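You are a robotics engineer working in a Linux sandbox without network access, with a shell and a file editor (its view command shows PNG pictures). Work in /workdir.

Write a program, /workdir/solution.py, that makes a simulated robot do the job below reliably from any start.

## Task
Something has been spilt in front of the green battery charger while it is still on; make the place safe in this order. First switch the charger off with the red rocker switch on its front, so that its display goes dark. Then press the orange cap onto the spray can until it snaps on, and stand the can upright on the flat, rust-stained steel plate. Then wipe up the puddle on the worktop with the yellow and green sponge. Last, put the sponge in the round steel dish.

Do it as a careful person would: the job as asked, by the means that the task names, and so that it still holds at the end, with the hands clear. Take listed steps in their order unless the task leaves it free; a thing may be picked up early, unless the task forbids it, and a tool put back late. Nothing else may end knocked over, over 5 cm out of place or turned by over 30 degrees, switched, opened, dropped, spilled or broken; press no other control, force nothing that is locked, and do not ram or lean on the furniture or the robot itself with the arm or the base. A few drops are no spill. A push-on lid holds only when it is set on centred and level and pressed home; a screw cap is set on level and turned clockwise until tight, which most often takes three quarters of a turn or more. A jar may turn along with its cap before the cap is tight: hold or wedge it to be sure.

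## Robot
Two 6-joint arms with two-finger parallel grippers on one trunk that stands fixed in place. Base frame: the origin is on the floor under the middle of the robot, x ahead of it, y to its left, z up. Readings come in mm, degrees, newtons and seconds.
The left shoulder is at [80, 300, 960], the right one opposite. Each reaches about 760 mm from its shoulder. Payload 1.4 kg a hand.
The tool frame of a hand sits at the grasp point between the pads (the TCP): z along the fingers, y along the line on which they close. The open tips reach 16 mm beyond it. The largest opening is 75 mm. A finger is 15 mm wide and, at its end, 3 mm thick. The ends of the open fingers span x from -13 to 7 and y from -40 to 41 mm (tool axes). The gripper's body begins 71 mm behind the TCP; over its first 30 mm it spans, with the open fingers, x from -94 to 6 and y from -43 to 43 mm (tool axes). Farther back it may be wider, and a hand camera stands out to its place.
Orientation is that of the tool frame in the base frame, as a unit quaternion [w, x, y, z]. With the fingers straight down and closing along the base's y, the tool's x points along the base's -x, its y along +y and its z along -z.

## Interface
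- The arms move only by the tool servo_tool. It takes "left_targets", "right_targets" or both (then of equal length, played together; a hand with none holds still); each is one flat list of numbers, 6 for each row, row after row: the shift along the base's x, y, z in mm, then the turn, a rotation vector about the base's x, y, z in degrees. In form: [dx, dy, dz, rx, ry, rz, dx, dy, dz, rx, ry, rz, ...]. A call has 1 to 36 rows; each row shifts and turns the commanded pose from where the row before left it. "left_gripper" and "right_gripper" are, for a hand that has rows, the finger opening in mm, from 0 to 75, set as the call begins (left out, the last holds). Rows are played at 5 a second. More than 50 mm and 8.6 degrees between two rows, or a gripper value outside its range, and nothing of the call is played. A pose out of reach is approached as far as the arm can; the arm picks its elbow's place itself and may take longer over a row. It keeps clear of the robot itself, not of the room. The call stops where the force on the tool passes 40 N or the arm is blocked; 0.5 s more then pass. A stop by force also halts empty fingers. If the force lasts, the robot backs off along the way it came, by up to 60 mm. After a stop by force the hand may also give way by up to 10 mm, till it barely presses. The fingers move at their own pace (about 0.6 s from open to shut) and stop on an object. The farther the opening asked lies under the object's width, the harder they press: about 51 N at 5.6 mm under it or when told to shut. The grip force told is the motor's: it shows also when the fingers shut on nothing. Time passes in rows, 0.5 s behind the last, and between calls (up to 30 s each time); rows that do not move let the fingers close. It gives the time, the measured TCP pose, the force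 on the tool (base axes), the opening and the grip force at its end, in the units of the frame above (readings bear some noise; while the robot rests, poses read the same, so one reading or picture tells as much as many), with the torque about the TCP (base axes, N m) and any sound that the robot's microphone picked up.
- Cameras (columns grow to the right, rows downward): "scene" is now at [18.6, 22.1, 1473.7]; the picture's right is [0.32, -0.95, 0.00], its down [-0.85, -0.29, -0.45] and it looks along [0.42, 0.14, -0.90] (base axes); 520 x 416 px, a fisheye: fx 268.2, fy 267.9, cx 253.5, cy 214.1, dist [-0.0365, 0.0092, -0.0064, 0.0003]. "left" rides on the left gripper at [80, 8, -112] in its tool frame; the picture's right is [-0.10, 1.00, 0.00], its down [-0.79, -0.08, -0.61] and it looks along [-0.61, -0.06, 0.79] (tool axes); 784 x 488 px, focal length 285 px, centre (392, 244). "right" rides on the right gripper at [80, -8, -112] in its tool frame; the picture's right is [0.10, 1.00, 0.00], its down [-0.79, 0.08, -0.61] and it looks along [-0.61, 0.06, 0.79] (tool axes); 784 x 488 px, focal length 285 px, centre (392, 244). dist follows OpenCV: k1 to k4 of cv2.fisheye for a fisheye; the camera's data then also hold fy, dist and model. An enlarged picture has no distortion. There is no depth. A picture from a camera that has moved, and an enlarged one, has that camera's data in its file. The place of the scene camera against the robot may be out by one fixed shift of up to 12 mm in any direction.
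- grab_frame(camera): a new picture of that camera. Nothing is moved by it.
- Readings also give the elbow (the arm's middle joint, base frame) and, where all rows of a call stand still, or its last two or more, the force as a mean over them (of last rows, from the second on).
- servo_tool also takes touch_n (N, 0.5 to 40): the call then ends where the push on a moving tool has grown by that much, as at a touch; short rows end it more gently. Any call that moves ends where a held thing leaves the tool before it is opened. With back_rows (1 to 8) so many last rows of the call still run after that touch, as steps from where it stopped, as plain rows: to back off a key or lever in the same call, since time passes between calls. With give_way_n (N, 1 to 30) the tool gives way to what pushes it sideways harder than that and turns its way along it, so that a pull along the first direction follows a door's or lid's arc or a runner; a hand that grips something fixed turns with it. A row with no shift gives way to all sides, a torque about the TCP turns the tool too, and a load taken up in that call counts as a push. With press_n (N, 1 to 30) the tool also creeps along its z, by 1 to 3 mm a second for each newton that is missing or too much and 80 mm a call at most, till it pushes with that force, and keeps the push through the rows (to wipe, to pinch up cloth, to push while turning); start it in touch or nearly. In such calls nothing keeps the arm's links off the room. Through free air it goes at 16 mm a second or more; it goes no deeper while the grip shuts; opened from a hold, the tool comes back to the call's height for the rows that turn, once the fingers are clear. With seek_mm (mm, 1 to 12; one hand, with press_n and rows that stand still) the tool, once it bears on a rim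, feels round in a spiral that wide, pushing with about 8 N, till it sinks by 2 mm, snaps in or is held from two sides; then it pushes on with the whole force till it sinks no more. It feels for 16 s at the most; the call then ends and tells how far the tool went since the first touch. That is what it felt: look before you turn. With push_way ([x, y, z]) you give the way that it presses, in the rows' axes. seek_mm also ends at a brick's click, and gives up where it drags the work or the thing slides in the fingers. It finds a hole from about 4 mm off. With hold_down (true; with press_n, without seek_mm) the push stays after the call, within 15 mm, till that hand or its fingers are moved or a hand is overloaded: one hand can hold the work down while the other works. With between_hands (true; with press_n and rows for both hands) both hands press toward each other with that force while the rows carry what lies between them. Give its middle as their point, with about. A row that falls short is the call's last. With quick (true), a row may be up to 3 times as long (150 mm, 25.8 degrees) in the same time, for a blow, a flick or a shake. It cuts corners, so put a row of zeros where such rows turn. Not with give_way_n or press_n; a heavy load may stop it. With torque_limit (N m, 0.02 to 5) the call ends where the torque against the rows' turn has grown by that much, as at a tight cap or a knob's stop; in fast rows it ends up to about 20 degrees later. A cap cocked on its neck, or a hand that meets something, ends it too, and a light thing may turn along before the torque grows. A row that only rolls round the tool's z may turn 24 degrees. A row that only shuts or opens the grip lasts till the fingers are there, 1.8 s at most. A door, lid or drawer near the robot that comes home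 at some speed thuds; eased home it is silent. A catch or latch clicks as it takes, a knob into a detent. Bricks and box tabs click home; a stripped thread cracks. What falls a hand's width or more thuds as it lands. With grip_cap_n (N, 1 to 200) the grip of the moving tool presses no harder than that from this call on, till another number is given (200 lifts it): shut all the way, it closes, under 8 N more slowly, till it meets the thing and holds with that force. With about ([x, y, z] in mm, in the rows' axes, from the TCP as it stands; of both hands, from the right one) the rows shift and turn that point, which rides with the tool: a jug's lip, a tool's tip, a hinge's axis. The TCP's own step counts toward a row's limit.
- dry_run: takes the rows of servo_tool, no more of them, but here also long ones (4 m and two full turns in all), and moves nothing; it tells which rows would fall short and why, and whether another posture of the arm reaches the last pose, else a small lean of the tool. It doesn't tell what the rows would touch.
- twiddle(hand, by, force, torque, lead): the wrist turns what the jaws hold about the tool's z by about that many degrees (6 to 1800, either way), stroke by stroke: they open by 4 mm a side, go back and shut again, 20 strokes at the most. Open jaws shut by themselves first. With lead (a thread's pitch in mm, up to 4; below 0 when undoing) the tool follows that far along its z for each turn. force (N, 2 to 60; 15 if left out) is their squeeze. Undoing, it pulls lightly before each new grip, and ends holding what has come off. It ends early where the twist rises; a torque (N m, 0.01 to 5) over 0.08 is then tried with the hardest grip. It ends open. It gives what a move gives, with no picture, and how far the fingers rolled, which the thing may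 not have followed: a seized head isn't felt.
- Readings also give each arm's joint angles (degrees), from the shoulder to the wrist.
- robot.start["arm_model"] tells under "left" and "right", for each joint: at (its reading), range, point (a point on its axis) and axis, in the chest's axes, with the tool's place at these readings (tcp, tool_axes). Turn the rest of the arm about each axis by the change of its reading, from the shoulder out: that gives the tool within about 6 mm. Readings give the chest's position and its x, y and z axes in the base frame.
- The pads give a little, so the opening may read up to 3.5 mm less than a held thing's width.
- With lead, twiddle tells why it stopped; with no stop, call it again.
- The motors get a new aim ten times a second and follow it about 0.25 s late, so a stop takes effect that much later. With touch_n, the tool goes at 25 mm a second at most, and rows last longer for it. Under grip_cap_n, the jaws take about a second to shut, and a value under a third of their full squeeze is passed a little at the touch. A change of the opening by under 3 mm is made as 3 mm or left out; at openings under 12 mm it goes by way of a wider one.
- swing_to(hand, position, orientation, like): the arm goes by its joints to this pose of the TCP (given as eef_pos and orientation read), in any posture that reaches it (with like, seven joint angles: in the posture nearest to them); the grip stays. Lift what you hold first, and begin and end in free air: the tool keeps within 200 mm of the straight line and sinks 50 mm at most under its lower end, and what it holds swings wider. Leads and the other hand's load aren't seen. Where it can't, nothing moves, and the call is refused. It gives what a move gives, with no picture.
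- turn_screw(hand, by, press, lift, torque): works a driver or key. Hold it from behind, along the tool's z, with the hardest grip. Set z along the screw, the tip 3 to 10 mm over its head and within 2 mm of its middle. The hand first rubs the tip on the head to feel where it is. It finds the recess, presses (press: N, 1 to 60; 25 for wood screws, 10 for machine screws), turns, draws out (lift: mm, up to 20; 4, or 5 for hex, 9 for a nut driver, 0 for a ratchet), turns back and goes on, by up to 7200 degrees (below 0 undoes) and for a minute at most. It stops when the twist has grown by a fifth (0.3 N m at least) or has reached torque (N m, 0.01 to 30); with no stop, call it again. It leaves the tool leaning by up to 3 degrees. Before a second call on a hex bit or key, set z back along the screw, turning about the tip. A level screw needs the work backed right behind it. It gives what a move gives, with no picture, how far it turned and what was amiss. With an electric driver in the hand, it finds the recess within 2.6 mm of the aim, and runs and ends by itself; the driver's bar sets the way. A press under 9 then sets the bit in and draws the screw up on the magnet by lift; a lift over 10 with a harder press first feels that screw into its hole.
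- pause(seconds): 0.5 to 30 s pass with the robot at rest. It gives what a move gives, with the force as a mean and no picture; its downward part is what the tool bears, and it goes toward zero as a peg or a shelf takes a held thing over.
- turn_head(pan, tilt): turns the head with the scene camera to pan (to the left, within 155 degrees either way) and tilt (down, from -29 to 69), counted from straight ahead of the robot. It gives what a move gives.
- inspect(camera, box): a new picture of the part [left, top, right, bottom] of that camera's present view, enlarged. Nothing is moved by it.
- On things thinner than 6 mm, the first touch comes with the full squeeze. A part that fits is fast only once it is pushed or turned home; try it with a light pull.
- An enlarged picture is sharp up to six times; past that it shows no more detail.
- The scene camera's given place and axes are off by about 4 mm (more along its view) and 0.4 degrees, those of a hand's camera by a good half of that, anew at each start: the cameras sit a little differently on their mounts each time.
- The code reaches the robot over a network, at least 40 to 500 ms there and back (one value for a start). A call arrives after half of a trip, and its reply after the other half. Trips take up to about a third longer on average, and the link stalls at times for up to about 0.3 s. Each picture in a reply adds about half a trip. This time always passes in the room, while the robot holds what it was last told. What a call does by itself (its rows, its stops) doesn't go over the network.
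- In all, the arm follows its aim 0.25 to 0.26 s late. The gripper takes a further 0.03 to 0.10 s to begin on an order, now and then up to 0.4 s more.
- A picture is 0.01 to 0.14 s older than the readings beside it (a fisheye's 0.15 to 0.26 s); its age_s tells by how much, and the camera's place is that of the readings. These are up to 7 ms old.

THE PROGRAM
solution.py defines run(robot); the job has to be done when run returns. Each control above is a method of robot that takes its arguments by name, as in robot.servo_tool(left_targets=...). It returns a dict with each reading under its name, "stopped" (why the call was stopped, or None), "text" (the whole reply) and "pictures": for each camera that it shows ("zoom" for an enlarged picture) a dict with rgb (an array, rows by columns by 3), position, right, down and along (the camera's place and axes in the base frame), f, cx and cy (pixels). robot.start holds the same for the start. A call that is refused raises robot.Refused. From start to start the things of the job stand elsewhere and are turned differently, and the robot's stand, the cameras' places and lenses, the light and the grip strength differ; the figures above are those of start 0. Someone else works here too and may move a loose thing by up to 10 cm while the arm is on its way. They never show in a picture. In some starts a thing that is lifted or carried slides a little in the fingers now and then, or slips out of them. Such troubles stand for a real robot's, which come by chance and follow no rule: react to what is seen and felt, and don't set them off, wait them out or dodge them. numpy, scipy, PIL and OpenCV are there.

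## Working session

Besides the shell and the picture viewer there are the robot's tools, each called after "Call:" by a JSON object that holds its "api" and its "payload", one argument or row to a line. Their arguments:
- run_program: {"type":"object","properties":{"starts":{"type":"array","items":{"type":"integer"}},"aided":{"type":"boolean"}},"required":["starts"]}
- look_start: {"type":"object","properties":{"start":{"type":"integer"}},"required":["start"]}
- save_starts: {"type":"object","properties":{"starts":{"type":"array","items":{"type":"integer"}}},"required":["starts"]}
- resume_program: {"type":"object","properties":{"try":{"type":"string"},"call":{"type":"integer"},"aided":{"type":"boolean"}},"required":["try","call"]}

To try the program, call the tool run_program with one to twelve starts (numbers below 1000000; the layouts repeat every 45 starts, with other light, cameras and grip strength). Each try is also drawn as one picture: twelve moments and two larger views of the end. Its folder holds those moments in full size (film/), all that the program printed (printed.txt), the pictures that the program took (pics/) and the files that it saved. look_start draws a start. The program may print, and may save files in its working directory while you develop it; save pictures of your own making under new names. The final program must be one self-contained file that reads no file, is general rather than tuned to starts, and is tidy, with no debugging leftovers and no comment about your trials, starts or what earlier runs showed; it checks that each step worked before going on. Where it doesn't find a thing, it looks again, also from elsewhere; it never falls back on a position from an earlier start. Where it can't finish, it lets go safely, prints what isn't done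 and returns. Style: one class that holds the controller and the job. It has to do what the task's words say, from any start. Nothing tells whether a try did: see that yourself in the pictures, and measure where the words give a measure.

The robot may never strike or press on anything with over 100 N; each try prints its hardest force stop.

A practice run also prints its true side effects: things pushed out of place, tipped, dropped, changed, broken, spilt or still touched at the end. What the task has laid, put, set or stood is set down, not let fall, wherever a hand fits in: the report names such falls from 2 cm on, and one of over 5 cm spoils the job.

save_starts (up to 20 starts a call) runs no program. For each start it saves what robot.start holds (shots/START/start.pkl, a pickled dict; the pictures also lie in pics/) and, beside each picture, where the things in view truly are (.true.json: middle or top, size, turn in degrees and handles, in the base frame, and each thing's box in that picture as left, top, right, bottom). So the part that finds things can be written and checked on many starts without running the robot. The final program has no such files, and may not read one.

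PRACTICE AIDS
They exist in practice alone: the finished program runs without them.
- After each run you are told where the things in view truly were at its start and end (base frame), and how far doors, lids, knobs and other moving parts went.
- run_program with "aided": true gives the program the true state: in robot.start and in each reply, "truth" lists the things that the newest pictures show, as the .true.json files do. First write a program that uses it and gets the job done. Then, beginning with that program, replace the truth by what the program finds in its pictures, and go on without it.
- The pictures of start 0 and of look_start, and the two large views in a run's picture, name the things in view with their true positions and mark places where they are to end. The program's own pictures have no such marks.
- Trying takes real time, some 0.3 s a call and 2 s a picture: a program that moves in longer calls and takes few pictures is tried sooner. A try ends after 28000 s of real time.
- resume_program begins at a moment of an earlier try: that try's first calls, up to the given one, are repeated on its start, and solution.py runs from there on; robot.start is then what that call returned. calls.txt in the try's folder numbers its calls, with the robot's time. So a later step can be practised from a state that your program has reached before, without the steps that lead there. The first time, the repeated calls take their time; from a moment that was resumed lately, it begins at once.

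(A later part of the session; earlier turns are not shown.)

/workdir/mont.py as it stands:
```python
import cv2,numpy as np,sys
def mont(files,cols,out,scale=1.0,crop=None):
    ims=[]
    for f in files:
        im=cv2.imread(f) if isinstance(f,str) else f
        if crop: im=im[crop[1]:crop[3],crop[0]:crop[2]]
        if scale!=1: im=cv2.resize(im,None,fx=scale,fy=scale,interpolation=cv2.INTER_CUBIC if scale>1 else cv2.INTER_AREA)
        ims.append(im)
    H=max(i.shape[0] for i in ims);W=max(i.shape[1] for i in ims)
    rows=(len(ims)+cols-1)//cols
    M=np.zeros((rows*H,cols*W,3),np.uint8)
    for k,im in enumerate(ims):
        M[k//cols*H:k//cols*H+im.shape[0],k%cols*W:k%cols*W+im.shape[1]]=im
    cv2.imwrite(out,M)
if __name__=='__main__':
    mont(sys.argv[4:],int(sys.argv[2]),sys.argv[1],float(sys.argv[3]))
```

Call:
{"api": "run_program", "payload": {
  "starts": [253,254,255,256,257,258,259,260,261,262,263,264]
}}

```text
start 253: the program ran to its end; ended at 277 s after 195 calls; force stops 0; side effects: none; picture: runs/068_start253/film.png
truly, at the start (base frame, mm): charger switch middle [669.0, 230.0, 979.0], turned to 12.0 degrees (shut -12.0, open 12.0); brake cleaner can middle [602.0, 285.0, 991.0], turned -82.0 degrees; steel plate middle [526.0, 415.0, 916.0], turned -9.0 degrees; sponge middle [636.0, -168.0, 926.0]; steel parts dish middle [613.0, -311.0, 931.0], turned -86.0 degrees; lid middle [550.0, 190.0, 933.0], turned -90.0 degrees; eighth drawer middle [660.0, -455.0, 757.0], slid to 0.0 (shut 0.0, open 420.0); seventh drawer middle [660.0, 99.0, 757.0], slid to 0.0 (shut 0.0, open 420.0); battery charger middle [750.0, 290.0, 997.0], turned -90.0 degrees; red charger lead middle [767.0, 237.0, 921.0]; black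 charger lead middle [780.0, 286.0, 915.0]; air chuck middle [775.0, -442.0, 919.0], turned -180.0 degrees; black charger clamp middle [755.0, 83.0, 919.0], turned 180.0 degrees; red charger clamp middle [785.0, 102.0, 937.0], turned -167.0 degrees; sixth drawer middle [660.0, 630.0, 757.0], slid to 0.0 (shut 0.0, open 420.0); air hose middle [841.0, -275.0, 916.0]
truly, at the end (base frame, mm): charger switch middle [669.0, 230.0, 977.0], turned to -11.9 degrees (shut -12.0, open 12.0); brake cleaner can middle [528.0, 421.0, 1003.0], turned -67.0 degrees; steel plate middle [526.0, 415.0, 916.0], turned -9.0 degrees; sponge middle [617.0, -312.0, 940.0]; steel parts dish middle [613.0, -311.0, 931.0], turned -86.0 degrees; lid middle [528.0, 421.0, 1075.0], turned -64.0 degrees
truly, parts that move: charger switch turns from -12 (shut) to 12 (open) degrees: 12 at the start, -12 to 12 on the way, -11.9 at the end; eighth drawer slides from 0 (shut) to 420 (open) mm: 0 at the start, 0 to 0 on the way, 0 at the end; seventh drawer slides from 0 (shut) to 420 (open) mm: 0 at the start, 0 to 0 on the way, 0 at the end; sixth drawer slides from 0 (shut) to 420 (open) mm: 0 at the start, 0 to 0 on the way, 0 at the end; socket case lid turns from 180 (shut) to 0 (open) degrees: -0 at the start, -0 to -0 on the way, -0 at the end; nail slides from 0 (shut) to 32 (open) mm: 0 at the start, 0 to 0 on the way, 0 at the end; test button slides from 0 (shut) to 2 (open) mm: -0 at the start, -0 to -0 on the way, -0 at the end; light button slides from 0 (shut) to 2 (open) mm: -0 at the start, -0 to -0 on the way, -0 at the end
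The job is done.

start 254: the program ran to its end; ended at 278 s after 202 calls; force stops 0; side effects: none; picture: runs/068_start254/film.png
truly, at the start (base frame, mm): charger switch middle [669.0, 180.0, 979.0], turned to 12.0 degrees (shut -12.0, open 12.0); brake cleaner can middle [592.0, 223.0, 991.0], turned -178.0 degrees; steel plate middle [570.0, 365.0, 916.0], turned 0.0 degrees; sponge middle [505.0, -302.0, 926.0]; steel parts dish middle [660.0, -280.0, 931.0], turned -90.0 degrees; lid middle [550.0, 140.0, 933.0], turned -90.0 degrees; battery charger middle [750.0, 240.0, 997.0], turned -90.0 degrees; seventh drawer middle [660.0, 49.0, 757.0], slid to 0.0 (shut 0.0, open 420.0); red charger lead middle [767.0, 187.0, 921.0]; socket case lid middle [621.0, 634.0, 920.0], turned to -0.0 degrees (shut 180.0, open 0.0); sixth drawer middle [660.0, 580.0, 757.0], slid to 0.0 (shut 0.0, open 420.0); eighth drawer middle [660.0, -505.0, 757.0], slid to 0.0 (shut 0.0, open 420.0); black charger clamp middle [755.0, 33.0, 919.0], turned 180.0 degrees
truly, at the end (base frame, mm): charger switch middle [669.0, 180.0, 977.0], turned to -11.9 degrees (shut -12.0, open 12.0); brake cleaner can middle [574.0, 359.0, 1003.0], turned -149.0 degrees; steel plate middle [570.0, 365.0, 916.0], turned 0.0 degrees; sponge middle [664.0, -283.0, 940.0]; steel parts dish middle [660.0, -280.0, 931.0], turned -90.0 degrees; lid middle [574.0, 359.0, 1075.0], turned -85.0 degrees; socket case lid middle [621.0, 634.0, 920.0], turned to -0.0 degrees (shut 180.0, open 0.0)
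truly, parts that move: charger switch turns from -12 (shut) to 12 (open) degrees: 12 at the start, -12 to 12 on the way, -11.9 at the end; seventh drawer slides from 0 (shut) to 420 (open) mm: 0 at the start, 0 to 0 on the way, 0 at the end; socket case lid turns from 180 (shut) to 0 (open) degrees: -0 at the start, -0 to -0 on the way, -0 at the end; sixth drawer slides from 0 (shut) to 420 (open) mm: 0 at the start, 0 to 0 on the way, 0 at the end; eighth drawer slides from 0 (shut) to 420 (open) mm: 0 at the start, 0 to 0 on the way, 0 at the end; nail slides from 0 (shut) to 32 (open) mm: 0 at the start, 0 to 0 on the way, 0 at the end; air switch turns from -12 (shut) to 12 (open) degrees: -12 at the start, -12 to -12 on the way, -12 at the end; boost switch turns from -12 (shut) to 12 (open) degrees: -12 at the start, -12 to -12 on the way, -12 at the end
The job is done.

start 255: the program ran to its end; ended at 288 s after 189 calls; force stops 0; side effects: none; picture: runs/068_start255/film.png
truly, at the start (base frame, mm): charger switch middle [669.0, 180.0, 979.0], turned to 12.0 degrees (shut -12.0, open 12.0); brake cleaner can middle [588.0, 236.0, 991.0], turned 153.0 degrees; steel plate middle [550.0, 369.0, 916.0], turned -5.0 degrees; sponge middle [519.0, -221.0, 926.0]; steel parts dish middle [660.0, -280.0, 931.0], turned -90.0 degrees; lid middle [550.0, 140.0, 933.0], turned -90.0 degrees; battery charger middle [750.0, 240.0, 997.0], turned -90.0 degrees; seventh drawer middle [660.0, 49.0, 757.0], slid to 0.0 (shut 0.0, open 420.0); red charger lead middle [767.0, 187.0, 921.0]; black charger lead middle [780.0, 236.0, 915.0]; socket case lid middle [621.0, 634.0, 920.0], turned to -0.0 degrees (shut 180.0, open 0.0); sixth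 drawer middle [660.0, 580.0, 757.0], slid to 0.0 (shut 0.0, open 420.0); eighth drawer middle [660.0, -505.0, 757.0], slid to 0.0 (shut 0.0, open 420.0); black charger clamp middle [755.0, 33.0, 919.0], turned 180.0 degrees
truly, at the end (base frame, mm): charger switch middle [669.0, 180.0, 977.0], turned to -12.0 degrees (shut -12.0, open 12.0); brake cleaner can middle [553.0, 376.0, 1003.0], turned 167.0 degrees; steel plate middle [550.0, 369.0, 916.0], turned -5.0 degrees; sponge middle [664.0, -277.0, 940.0]; steel parts dish middle [660.0, -280.0, 931.0], turned -90.0 degrees; lid middle [553.0, 376.0, 1075.0], turned -73.0 degrees; socket case lid middle [621.0, 634.0, 920.0], turned to -0.0 degrees (shut 180.0, open 0.0)
truly, parts that move: charger switch turns from -12 (shut) to 12 (open) degrees: 12 at the start, -12 to 12 on the way, -12 at the end; seventh drawer slides from 0 (shut) to 420 (open) mm: 0 at the start, 0 to 0 on the way, 0 at the end; socket case lid turns from 180 (shut) to 0 (open) degrees: -0 at the start, -0 to -0 on the way, -0 at the end; sixth drawer slides from 0 (shut) to 420 (open) mm: 0 at the start, 0 to 0 on the way, 0 at the end; eighth drawer slides from 0 (shut) to 420 (open) mm: 0 at the start, 0 to 0 on the way, 0 at the end; nail slides from 0 (shut) to 32 (open) mm: 0 at the start, 0 to 0 on the way, 0 at the end; boost switch turns from -12 (shut) to 12 (open) degrees: -12 at the start, -12 to -12 on the way, -12 at the end; test button slides from 0 (shut) to 2 (open) mm: -0 at the start, -0 to -0 on the way, -0 at the end
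The job is done.

start 256: the program ran to its end; ended at 255 s after 183 calls; force stops 0; side effects: none; picture: runs/068_start256/film.png
truly, at the start (base frame, mm): charger switch middle [669.0, 180.0, 979.0], turned to 12.0 degrees (shut -12.0, open 12.0); brake cleaner can middle [507.0, 239.0, 991.0], turned 121.0 degrees; steel plate middle [570.0, 365.0, 916.0], turned 0.0 degrees; sponge middle [530.0, -220.0, 926.0]; steel parts dish middle [615.0, -363.0, 931.0], turned -160.0 degrees; lid middle [550.0, 140.0, 933.0], turned -90.0 degrees; eighth drawer middle [660.0, -505.0, 757.0], slid to 0.0 (shut 0.0, open 420.0)
truly, at the end (base frame, mm): charger switch middle [669.0, 180.0, 977.0], turned to -12.0 degrees (shut -12.0, open 12.0); brake cleaner can middle [566.0, 360.0, 1003.0], turned 131.0 degrees; steel plate middle [570.0, 365.0, 916.0], turned 0.0 degrees; sponge middle [615.0, -359.0, 940.0]; steel parts dish middle [615.0, -363.0, 931.0], turned -160.0 degrees; lid middle [566.0, 360.0, 1075.0], turned -117.0 degrees; socket case lid middle [621.0, 634.0, 920.0], turned to -0.0 degrees (shut 180.0, open 0.0)
truly, parts that move: charger switch turns from -12 (shut) to 12 (open) degrees: 12 at the start, -12 to 12 on the way, -12 at the end; eighth drawer slides from 0 (shut) to 420 (open) mm: 0 at the start, 0 to 0 on the way, 0 at the end; socket case lid turns from 180 (shut) to 0 (open) degrees: -0 at the start, -0 to -0 on the way, -0 at the end; seventh drawer slides from 0 (shut) to 420 (open) mm: 0 at the start, 0 to 0 on the way, 0 at the end; nail slides from 0 (shut) to 32 (open) mm: 0 at the start, 0 to 0 on the way, 0 at the end; sixth drawer slides from 0 (shut) to 420 (open) mm: 0 at the start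, 0 to 0 on the way, 0 at the end; boost switch turns from -12 (shut) to 12 (open) degrees: -12 at the start, -12 to -12 on the way, -12 at the end; air switch turns from -12 (shut) to 12 (open) degrees: -12 at the start, -12 to -12 on the way, -12 at the end
The job is done.

start 257: the program ran to its end; ended at 288 s after 194 calls; force stops 0; side effects: none; picture: runs/068_start257/film.png
truly, at the start (base frame, mm): charger switch middle [669.0, 180.0, 979.0], turned to 12.0 degrees (shut -12.0, open 12.0); brake cleaner can middle [510.0, 221.0, 991.0], turned 178.0 degrees; steel plate middle [560.0, 339.0, 916.0], turned 1.0 degrees; sponge middle [611.0, -200.0, 926.0]; steel parts dish middle [625.0, -403.0, 931.0], turned -52.0 degrees; lid middle [550.0, 140.0, 933.0], turned -90.0 degrees; eighth drawer middle [660.0, -505.0, 757.0], slid to 0.0 (shut 0.0, open 420.0); air chuck middle [775.0, -492.0, 919.0], turned -180.0 degrees; 13 mm wrench middle [816.0, -160.0, 914.0], turned 10.0 degrees; air hose middle [841.0, -325.0, 916.0]
truly, at the end (base frame, mm): charger switch middle [669.0, 180.0, 977.0], turned to -12.0 degrees (shut -12.0, open 12.0); brake cleaner can middle [559.0, 339.0, 1003.0], turned -168.0 degrees; steel plate middle [560.0, 339.0, 916.0], turned 1.0 degrees; sponge middle [631.0, -402.0, 940.0]; steel parts dish middle [625.0, -403.0, 931.0], turned -52.0 degrees; lid middle [559.0, 339.0, 1075.0], turned -140.0 degrees; socket case lid middle [621.0, 634.0, 920.0], turned to -0.0 degrees (shut 180.0, open 0.0)
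truly, parts that move: charger switch turns from -12 (shut) to 12 (open) degrees: 12 at the start, -12 to 12 on the way, -12 at the end; eighth drawer slides from 0 (shut) to 420 (open) mm: 0 at the start, 0 to 0 on the way, 0 at the end; socket case lid turns from 180 (shut) to 0 (open) degrees: -0 at the start, -0 to -0 on the way, -0 at the end; seventh drawer slides from 0 (shut) to 420 (open) mm: 0 at the start, 0 to 0 on the way, 0 at the end; nail slides from 0 (shut) to 32 (open) mm: 0 at the start, 0 to 0 on the way, 0 at the end; sixth drawer slides from 0 (shut) to 420 (open) mm: 0 at the start, 0 to 0 on the way, 0 at the end; test button slides from 0 (shut) to 2 (open) mm: -0 at the start, -0 to -0 on the way, -0 at the end; light button slides from 0 (shut) to 2 (open) mm: -0 at the start, -0 to -0 on the way, -0 at the end
The job is done.

start 258: the program ran to its end; ended at 275 s after 208 calls; force stops 0; side effects: none; picture: runs/068_start258/film.png
truly, at the start (base frame, mm): charger switch middle [619.0, 180.0, 979.0], turned to 12.0 degrees (shut -12.0, open 12.0); brake cleaner can middle [562.0, 241.0, 991.0], turned 15.0 degrees; steel plate middle [520.0, 365.0, 916.0], turned 0.0 degrees; sponge middle [485.0, -329.0, 926.0]; steel parts dish middle [610.0, -280.0, 931.0], turned -90.0 degrees; lid middle [500.0, 140.0, 933.0], turned -90.0 degrees; eighth drawer middle [610.0, -505.0, 757.0], slid to 0.0 (shut 0.0, open 420.0); battery charger middle [700.0, 240.0, 997.0], turned -90.0 degrees; seventh drawer middle [610.0, 49.0, 757.0], slid to 0.0 (shut 0.0, open 420.0); socket case lid middle [571.0, 634.0, 920.0], turned to -0.0 degrees (shut 180.0, open 0.0); red charger lead middle [717.0, 187.0, 921.0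]; black charger lead middle [730.0, 236.0, 915.0]; sixth drawer middle [610.0, 580.0, 757.0], slid to 0.0 (shut 0.0, open 420.0)
truly, at the end (base frame, mm): charger switch middle [619.0, 180.0, 977.0], turned to -12.0 degrees (shut -12.0, open 12.0); brake cleaner can middle [523.0, 365.0, 1003.0], turned 28.0 degrees; steel plate middle [520.0, 365.0, 916.0], turned 0.0 degrees; sponge middle [605.0, -278.0, 940.0]; steel parts dish middle [610.0, -280.0, 931.0], turned -90.0 degrees; lid middle [523.0, 365.0, 1075.0], turned -65.0 degrees; socket case lid middle [571.0, 634.0, 920.0], turned to -0.0 degrees (shut 180.0, open 0.0)
truly, parts that move: charger switch turns from -12 (shut) to 12 (open) degrees: 12 at the start, -12 to 12 on the way, -12 at the end; eighth drawer slides from 0 (shut) to 420 (open) mm: 0 at the start, 0 to 0 on the way, 0 at the end; seventh drawer slides from 0 (shut) to 420 (open) mm: 0 at the start, 0 to 0 on the way, 0 at the end; socket case lid turns from 180 (shut) to 0 (open) degrees: -0 at the start, -0 to -0 on the way, -0 at the end; sixth drawer slides from 0 (shut) to 420 (open) mm: 0 at the start, 0 to 0 on the way, 0 at the end; nail slides from 0 (shut) to 32 (open) mm: 0 at the start, 0 to 0 on the way, 0 at the end; air switch turns from -12 (shut) to 12 (open) degrees: -12 at the start, -12 to -12 on the way, -12 at the end; boost switch turns from -12 (shut) to 12 (open) degrees: -12 at the start, -12 to -12 on the way, -12 at the end
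The job is done.

start 259: the program ran to its end; ended at 260 s after 184 calls; force stops 0; side effects: none; picture: runs/068_start259/film.png
truly, at the start (base frame, mm): charger switch middle [669.0, 180.0, 979.0], turned to 12.0 degrees (shut -12.0, open 12.0); brake cleaner can middle [576.0, 246.0, 991.0], turned -78.0 degrees; steel plate middle [570.0, 365.0, 916.0], turned 0.0 degrees; sponge middle [502.0, -238.0, 926.0]; steel parts dish middle [650.0, -357.0, 931.0], turned -86.0 degrees; lid middle [550.0, 140.0, 933.0], turned -90.0 degrees; battery charger middle [750.0, 240.0, 997.0], turned -90.0 degrees; seventh drawer middle [660.0, 49.0, 757.0], slid to 0.0 (shut 0.0, open 420.0); red charger lead middle [767.0, 187.0, 921.0]; black charger lead middle [780.0, 236.0, 915.0]; socket case lid middle [621.0, 634.0, 920.0], turned to -0.0 degrees (shut 180.0, open 0.0); sixth drawer middle [660.0, 580.0, 757.0], slid to 0.0 (shut 0.0, open 420.0); eighth drawer middle [660.0, -505.0, 757.0], slid to 0.0 (shut 0.0, open 420.0); black charger clamp middle [755.0, 33.0, 919.0], turned 180.0 degrees
truly, at the end (base frame, mm): charger switch middle [669.0, 180.0, 977.0], turned to -12.0 degrees (shut -12.0, open 12.0); brake cleaner can middle [578.0, 369.0, 1003.0], turned -67.0 degrees; steel plate middle [570.0, 365.0, 916.0], turned 0.0 degrees; sponge middle [649.0, -356.0, 940.0]; steel parts dish middle [650.0, -357.0, 931.0], turned -86.0 degrees; lid middle [578.0, 369.0, 1075.0], turned -73.0 degrees; socket case lid middle [621.0, 634.0, 920.0], turned to -0.0 degrees (shut 180.0, open 0.0)
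truly, parts that move: charger switch turns from -12 (shut) to 12 (open) degrees: 12 at the start, -12 to 12 on the way, -12 at the end; seventh drawer slides from 0 (shut) to 420 (open) mm: 0 at the start, 0 to 0 on the way, 0 at the end; socket case lid turns from 180 (shut) to 0 (open) degrees: -0 at the start, -0 to -0 on the way, -0 at the end; sixth drawer slides from 0 (shut) to 420 (open) mm: 0 at the start, 0 to 0 on the way, 0 at the end; eighth drawer slides from 0 (shut) to 420 (open) mm: 0 at the start, 0 to 0 on the way, 0 at the end; nail slides from 0 (shut) to 32 (open) mm: 0 at the start, 0 to 0 on the way, 0 at the end; boost switch turns from -12 (shut) to 12 (open) degrees: -12 at the start, -12 to -12 on the way, -12 at the end; air switch turns from -12 (shut) to 12 (open) degrees: -12 at the start, -12 to -12 on the way, -12 at the end
The job is done.

start 260: the program ran to its end; ended at 322 s after 216 calls; force stops 0; side effects: none; picture: runs/068_start260/film.png
truly, at the start (base frame, mm): charger switch middle [719.0, 230.0, 979.0], turned to 12.0 degrees (shut -12.0, open 12.0); brake cleaner can middle [667.0, 284.0, 991.0], turned -125.0 degrees; steel plate middle [620.0, 415.0, 916.0], turned 0.0 degrees; sponge middle [544.0, -125.0, 926.0]; steel parts dish middle [590.0, -281.0, 931.0], turned 162.0 degrees; lid middle [600.0, 190.0, 933.0], turned -90.0 degrees; eighth drawer middle [710.0, -455.0, 757.0], slid to 0.0 (shut 0.0, open 420.0); seventh drawer middle [710.0, 99.0, 757.0], slid to 0.0 (shut 0.0, open 420.0); battery charger middle [800.0, 290.0, 997.0], turned -90.0 degrees; red charger lead middle [817.0, 237.0, 921.0]
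truly, at the end (base frame, mm): charger switch middle [719.0, 230.0, 977.0], turned to -12.0 degrees (shut -12.0, open 12.0); brake cleaner can middle [622.0, 412.0, 1003.0], turned -113.0 degrees; steel plate middle [620.0, 415.0, 916.0], turned 0.0 degrees; sponge middle [598.0, -282.0, 940.0]; steel parts dish middle [590.0, -281.0, 931.0], turned 162.0 degrees; lid middle [622.0, 412.0, 1075.0], turned -70.0 degrees
truly, parts that move: charger switch turns from -12 (shut) to 12 (open) degrees: 12 at the start, -12 to 12 on the way, -12 at the end; eighth drawer slides from 0 (shut) to 420 (open) mm: 0 at the start, 0 to 0 on the way, 0 at the end; seventh drawer slides from 0 (shut) to 420 (open) mm: 0 at the start, 0 to 0 on the way, 0 at the end; socket case lid turns from 180 (shut) to 0 (open) degrees: -0 at the start, -0 to -0 on the way, -0 at the end; nail slides from 0 (shut) to 32 (open) mm: 0 at the start, 0 to 0 on the way, 0 at the end; sixth drawer slides from 0 (shut) to 420 (open) mm: 0 at the start, 0 to 0 on the way, 0 at the end
The job is done.

start 261: the program ran to its end; ended at 341 s after 184 calls; force stops 0; side effects: none; picture: runs/068_start261/film.png
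truly, at the start (base frame, mm): charger switch middle [619.0, 180.0, 979.0], turned to 12.0 degrees (shut -12.0, open 12.0); brake cleaner can middle [541.0, 259.0, 991.0], turned 98.0 degrees; steel plate middle [520.0, 365.0, 916.0], turned 0.0 degrees; sponge middle [462.0, -217.0, 926.0]; steel parts dish middle [610.0, -280.0, 931.0], turned -90.0 degrees; lid middle [500.0, 140.0, 933.0], turned -90.0 degrees; eighth drawer middle [610.0, -505.0, 757.0], slid to 0.0 (shut 0.0, open 420.0); battery charger middle [700.0, 240.0, 997.0], turned -90.0 degrees; seventh drawer middle [610.0, 49.0, 757.0], slid to 0.0 (shut 0.0, open 420.0); red charger lead middle [717.0, 187.0, 921.0]; socket case lid middle [571.0, 634.0, 920.0], turned to -0.0 degrees (shut 180.0, open 0.0); black charger lead middle [730.0, 236.0, 915.0]; sixth drawer middle [610.0, 580.0, 757.0], slid to 0.0 (shut 0.0, open 420.0)
truly, at the end (base frame, mm): charger switch middle [619.0, 180.0, 977.0], turned to -12.0 degrees (shut -12.0, open 12.0); brake cleaner can middle [519.0, 365.0, 1003.0], turned 107.0 degrees; steel plate middle [520.0, 365.0, 916.0], turned 0.0 degrees; sponge middle [610.0, -276.0, 940.0]; steel parts dish middle [610.0, -280.0, 931.0], turned -90.0 degrees; lid middle [519.0, 365.0, 1075.0], turned -66.0 degrees; socket case lid middle [571.0, 634.0, 920.0], turned to -0.0 degrees (shut 180.0, open 0.0)
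truly, parts that move: charger switch turns from -12 (shut) to 12 (open) degrees: 12 at the start, -12 to 12 on the way, -12 at the end; eighth drawer slides from 0 (shut) to 420 (open) mm: 0 at the start, 0 to 0 on the way, 0 at the end; seventh drawer slides from 0 (shut) to 420 (open) mm: 0 at the start, 0 to 0 on the way, 0 at the end; socket case lid turns from 180 (shut) to 0 (open) degrees: -0 at the start, -0 to -0 on the way, -0 at the end; sixth drawer slides from 0 (shut) to 420 (open) mm: 0 at the start, 0 to 0 on the way, 0 at the end; nail slides from 0 (shut) to 32 (open) mm: 0 at the start, 0 to 0 on the way, 0 at the end; air switch turns from -12 (shut) to 12 (open) degrees: -12 at the start, -12 to -12 on the way, -12 at the end; boost switch turns from -12 (shut) to 12 (open) degrees: -12 at the start, -12 to -12 on the way, -12 at the end
The job is done.

start 262: the program ran to its end; ended at 285 s after 206 calls; force stops 0; side effects: none; picture: runs/068_start262/film.png
truly, at the start (base frame, mm): charger switch middle [669.0, 180.0, 979.0], turned to 12.0 degrees (shut -12.0, open 12.0); brake cleaner can middle [586.0, 254.0, 991.0], turned -92.0 degrees; steel plate middle [553.0, 362.0, 916.0], turned 5.0 degrees; sponge middle [570.0, -177.0, 926.0]; steel parts dish middle [648.0, -359.0, 931.0], turned -161.0 degrees; lid middle [550.0, 140.0, 933.0], turned -90.0 degrees; eighth drawer middle [660.0, -505.0, 757.0], slid to 0.0 (shut 0.0, open 420.0); battery charger middle [750.0, 240.0, 997.0], turned -90.0 degrees; seventh drawer middle [660.0, 49.0, 757.0], slid to 0.0 (shut 0.0, open 420.0); red charger lead middle [767.0, 187.0, 921.0]; black charger lead middle [780.0, 236.0, 915.0]; socket case lid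 middle [621.0, 634.0, 920.0], turned to -0.0 degrees (shut 180.0, open 0.0); sixth drawer middle [660.0, 580.0, 757.0], slid to 0.0 (shut 0.0, open 420.0); air chuck middle [775.0, -492.0, 919.0], turned -180.0 degrees; 13 mm wrench middle [816.0, -160.0, 914.0], turned 10.0 degrees; black charger clamp middle [755.0, 33.0, 919.0], turned 180.0 degrees
truly, at the end (base frame, mm): charger switch middle [669.0, 180.0, 977.0], turned to -11.9 degrees (shut -12.0, open 12.0); brake cleaner can middle [548.0, 357.0, 1003.0], turned -88.0 degrees; steel plate middle [553.0, 362.0, 916.0], turned 5.0 degrees; sponge middle [652.0, -357.0, 940.0]; steel parts dish middle [648.0, -359.0, 931.0], turned -161.0 degrees; lid middle [548.0, 357.0, 1075.0], turned -70.0 degrees; socket case lid middle [621.0, 634.0, 920.0], turned to -0.0 degrees (shut 180.0, open 0.0)
truly, parts that move: charger switch turns from -12 (shut) to 12 (open) degrees: 12 at the start, -11.9 to 12 on the way, -11.9 at the end; eighth drawer slides from 0 (shut) to 420 (open) mm: 0 at the start, 0 to 0 on the way, 0 at the end; seventh drawer slides from 0 (shut) to 420 (open) mm: 0 at the start, 0 to 0 on the way, 0 at the end; socket case lid turns from 180 (shut) to 0 (open) degrees: -0 at the start, -0 to -0 on the way, -0 at the end; sixth drawer slides from 0 (shut) to 420 (open) mm: 0 at the start, 0 to 0 on the way, 0 at the end; nail slides from 0 (shut) to 32 (open) mm: 0 at the start, 0 to 0 on the way, 0 at the end; test button slides from 0 (shut) to 2 (open) mm: -0 at the start, -0 to -0 on the way, -0 at the end; boost switch turns from -12 (shut) to 12 (open) degrees: -12 at the start, -12 to -12 on the way, -12 at the end
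Trouble: the can has slid down in the fingers.
The job is done.

start 263: the program ran to its end; ended at 302 s after 190 calls; force stops 0; side effects: none; picture: runs/068_start263/film.png
truly, at the start (base frame, mm): charger switch middle [669.0, 180.0, 979.0], turned to 12.0 degrees (shut -12.0, open 12.0); brake cleaner can middle [594.0, 240.0, 991.0], turned 81.0 degrees; steel plate middle [570.0, 373.0, 916.0], turned 4.0 degrees; sponge middle [503.0, -195.0, 926.0]; steel parts dish middle [639.0, -377.0, 931.0], turned 139.0 degrees; lid middle [550.0, 140.0, 933.0], turned -90.0 degrees; eighth drawer middle [660.0, -505.0, 757.0], slid to 0.0 (shut 0.0, open 420.0); battery charger middle [750.0, 240.0, 997.0], turned -90.0 degrees; seventh drawer middle [660.0, 49.0, 757.0], slid to 0.0 (shut 0.0, open 420.0); red charger lead middle [767.0, 187.0, 921.0]; socket case lid middle [621.0, 634.0, 920.0], turned to -0.0 degrees (shut 180.0, open 0.0); sixth drawer middle [660.0, 580.0, 757.0], slid to 0.0 (shut 0.0, open 420.0); air chuck middle [775.0, -492.0, 919.0], turned -180.0 degrees; 13 mm wrench middle [816.0, -160.0, 914.0], turned 10.0 degrees; black charger clamp middle [755.0, 33.0, 919.0], turned 180.0 degrees; air hose middle [841.0, -325.0, 916.0]
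truly, at the end (base frame, mm): charger switch middle [669.0, 180.0, 977.0], turned to -12.0 degrees (shut -12.0, open 12.0); brake cleaner can middle [577.0, 365.0, 1003.0], turned 88.0 degrees; steel plate middle [570.0, 373.0, 916.0], turned 4.0 degrees; sponge middle [645.0, -375.0, 940.0]; steel parts dish middle [639.0, -377.0, 931.0], turned 139.0 degrees; lid middle [577.0, 365.0, 1075.0], turned -74.0 degrees; socket case lid middle [621.0, 634.0, 920.0], turned to -0.0 degrees (shut 180.0, open 0.0)
truly, parts that move: charger switch turns from -12 (shut) to 12 (open) degrees: 12 at the start, -12 to 12 on the way, -12 at the end; eighth drawer slides from 0 (shut) to 420 (open) mm: 0 at the start, 0 to 0 on the way, 0 at the end; seventh drawer slides from 0 (shut) to 420 (open) mm: 0 at the start, 0 to 0 on the way, 0 at the end; socket case lid turns from 180 (shut) to 0 (open) degrees: -0 at the start, -0 to -0 on the way, -0 at the end; sixth drawer slides from 0 (shut) to 420 (open) mm: 0 at the start, 0 to 0 on the way, 0 at the end; nail slides from 0 (shut) to 32 (open) mm: 0 at the start, 0 to 0 on the way, 0 at the end; boost switch turns from -12 (shut) to 12 (open) degrees: -12 at the start, -12 to -12 on the way, -12 at the end; air switch turns from -12 (shut) to 12 (open) degrees: -12 at the start, -12 to -12 on the way, -12 at the end
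The job is done.

start 264: the program ran to its end; ended at 328 s after 189 calls; force stops 0; side effects: none; picture: runs/068_start264/film.png
truly, at the start (base frame, mm): charger switch middle [619.0, 130.0, 979.0], turned to 12.0 degrees (shut -12.0, open 12.0); brake cleaner can middle [545.0, 177.0, 991.0], turned -177.0 degrees; steel plate middle [520.0, 315.0, 916.0], turned 0.0 degrees; sponge middle [473.0, -359.0, 926.0]; steel parts dish middle [610.0, -330.0, 931.0], turned -90.0 degrees; lid middle [500.0, 90.0, 933.0], turned -90.0 degrees; socket case lid middle [571.0, 584.0, 920.0], turned to -0.0 degrees (shut 180.0, open 0.0); sixth drawer middle [610.0, 530.0, 757.0], slid to 0.0 (shut 0.0, open 420.0); eighth drawer middle [610.0, -555.0, 757.0], slid to 0.0 (shut 0.0, open 420.0); battery charger middle [700.0, 190.0, 997.0], turned -90.0 degrees; black charger lead middle [730.0, 186.0, 915.0]; red charger lead middle [717.0, 137.0, 921.0]; seventh drawer middle [610.0, -1.0, 757.0], slid to 0.0 (shut 0.0, open 420.0)
truly, at the end (base frame, mm): charger switch middle [619.0, 130.0, 977.0], turned to -12.0 degrees (shut -12.0, open 12.0); brake cleaner can middle [523.0, 324.0, 1003.0], turned -159.0 degrees; steel plate middle [520.0, 315.0, 916.0], turned 0.0 degrees; sponge middle [606.0, -338.0, 940.0]; steel parts dish middle [610.0, -330.0, 931.0], turned -90.0 degrees; lid middle [523.0, 324.0, 1075.0], turned -90.0 degrees; socket case lid middle [571.0, 584.0, 920.0], turned to -0.0 degrees (shut 180.0, open 0.0)
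truly, parts that move: charger switch turns from -12 (shut) to 12 (open) degrees: 12 at the start, -12 to 12 on the way, -12 at the end; socket case lid turns from 180 (shut) to 0 (open) degrees: -0 at the start, -0 to -0 on the way, -0 at the end; sixth drawer slides from 0 (shut) to 420 (open) mm: 0 at the start, 0 to 0 on the way, 0 at the end; eighth drawer slides from 0 (shut) to 420 (open) mm: 0 at the start, 0 to 0 on the way, 0 at the end; seventh drawer slides from 0 (shut) to 420 (open) mm: 0 at the start, 0 to 0 on the way, 0 at the end; nail slides from 0 (shut) to 32 (open) mm: 0 at the start, 0 to 0 on the way, 0 at the end; air switch turns from -12 (shut) to 12 (open) degrees: -12 at the start, -12 to -12 on the way, -12 at the end; boost switch turns from -12 (shut) to 12 (open) degrees: -12 at the start, -12 to -12 on the way, -12 at the end
The job is done.
```

```bash
cd /workdir && python3 dev/ends.py 068 && cat dev/ends.py && ls -la ends_067.png ends_068.png && ls runs/067_start243 runs/067_start243/film && for d in runs/067_* runs/068_*; do echo $d $(grep -c -i "left the tool\|stopped\|thud" $d/calls.txt); done; head -5 runs/067_start243/calls.txt
```

```text
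import sys,glob,cv2,numpy as np
sys.path.insert(0,'.')
from mont import mont
ims=[]
for d in sorted(glob.glob(f'runs/{sys.argv[1]}_start*')):
    z=sorted(glob.glob(d+'/pics/*_zoom.png'))[-3]
    im=cv2.imread(z); im=cv2.resize(im,(520,int(520*im.shape[0]/im.shape[1])),interpolation=cv2.INTER_AREA)
    cv2.putText(im,d[-3:],(5,22),0,0.8,(0,0,255),2); ims.append(im[:430])
mont(ims,3,f'ends_{sys.argv[1]}.png')
-rw-r--r-- 1 agent agent 3262900 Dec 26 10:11 ends_067.png
-rw-r--r-- 1 agent agent 3488565 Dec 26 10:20 ends_068.png
runs/067_start243:
calls.txt
film
film.png
pics
printed.txt
solution.py

runs/067_start243/film:
00_0s.png
01_24s.png
02_45s.png
03_70s.png
04_92s.png
05_115s.png
06_136s.png
07_151s.png
08_184s.png
09_224s.png
10_266s.png
11_294s.png
runs/067_start240 0
runs/067_start241 0
runs/067_start242 0
runs/067_start243 0
runs/067_start244 0
runs/067_start245 0
runs/067_start246 0
runs/067_start247 0
runs/067_start248 0
runs/067_start249 0
runs/067_start250 0
runs/067_start251 0
runs/068_start253 0
runs/068_start254 0
runs/068_start255 0
runs/068_start256 0
runs/068_start257 0
runs/068_start258 0
runs/068_start259 0
runs/068_start260 0
runs/068_start261 0
runs/068_start262 0
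runs/068_start263 0
runs/068_start264 0
1 1.1 s swing_to
2 3.5 s servo_tool
3 4.6 s swing_to
4 7.0 s servo_tool
5 8.2 s turn_head
```

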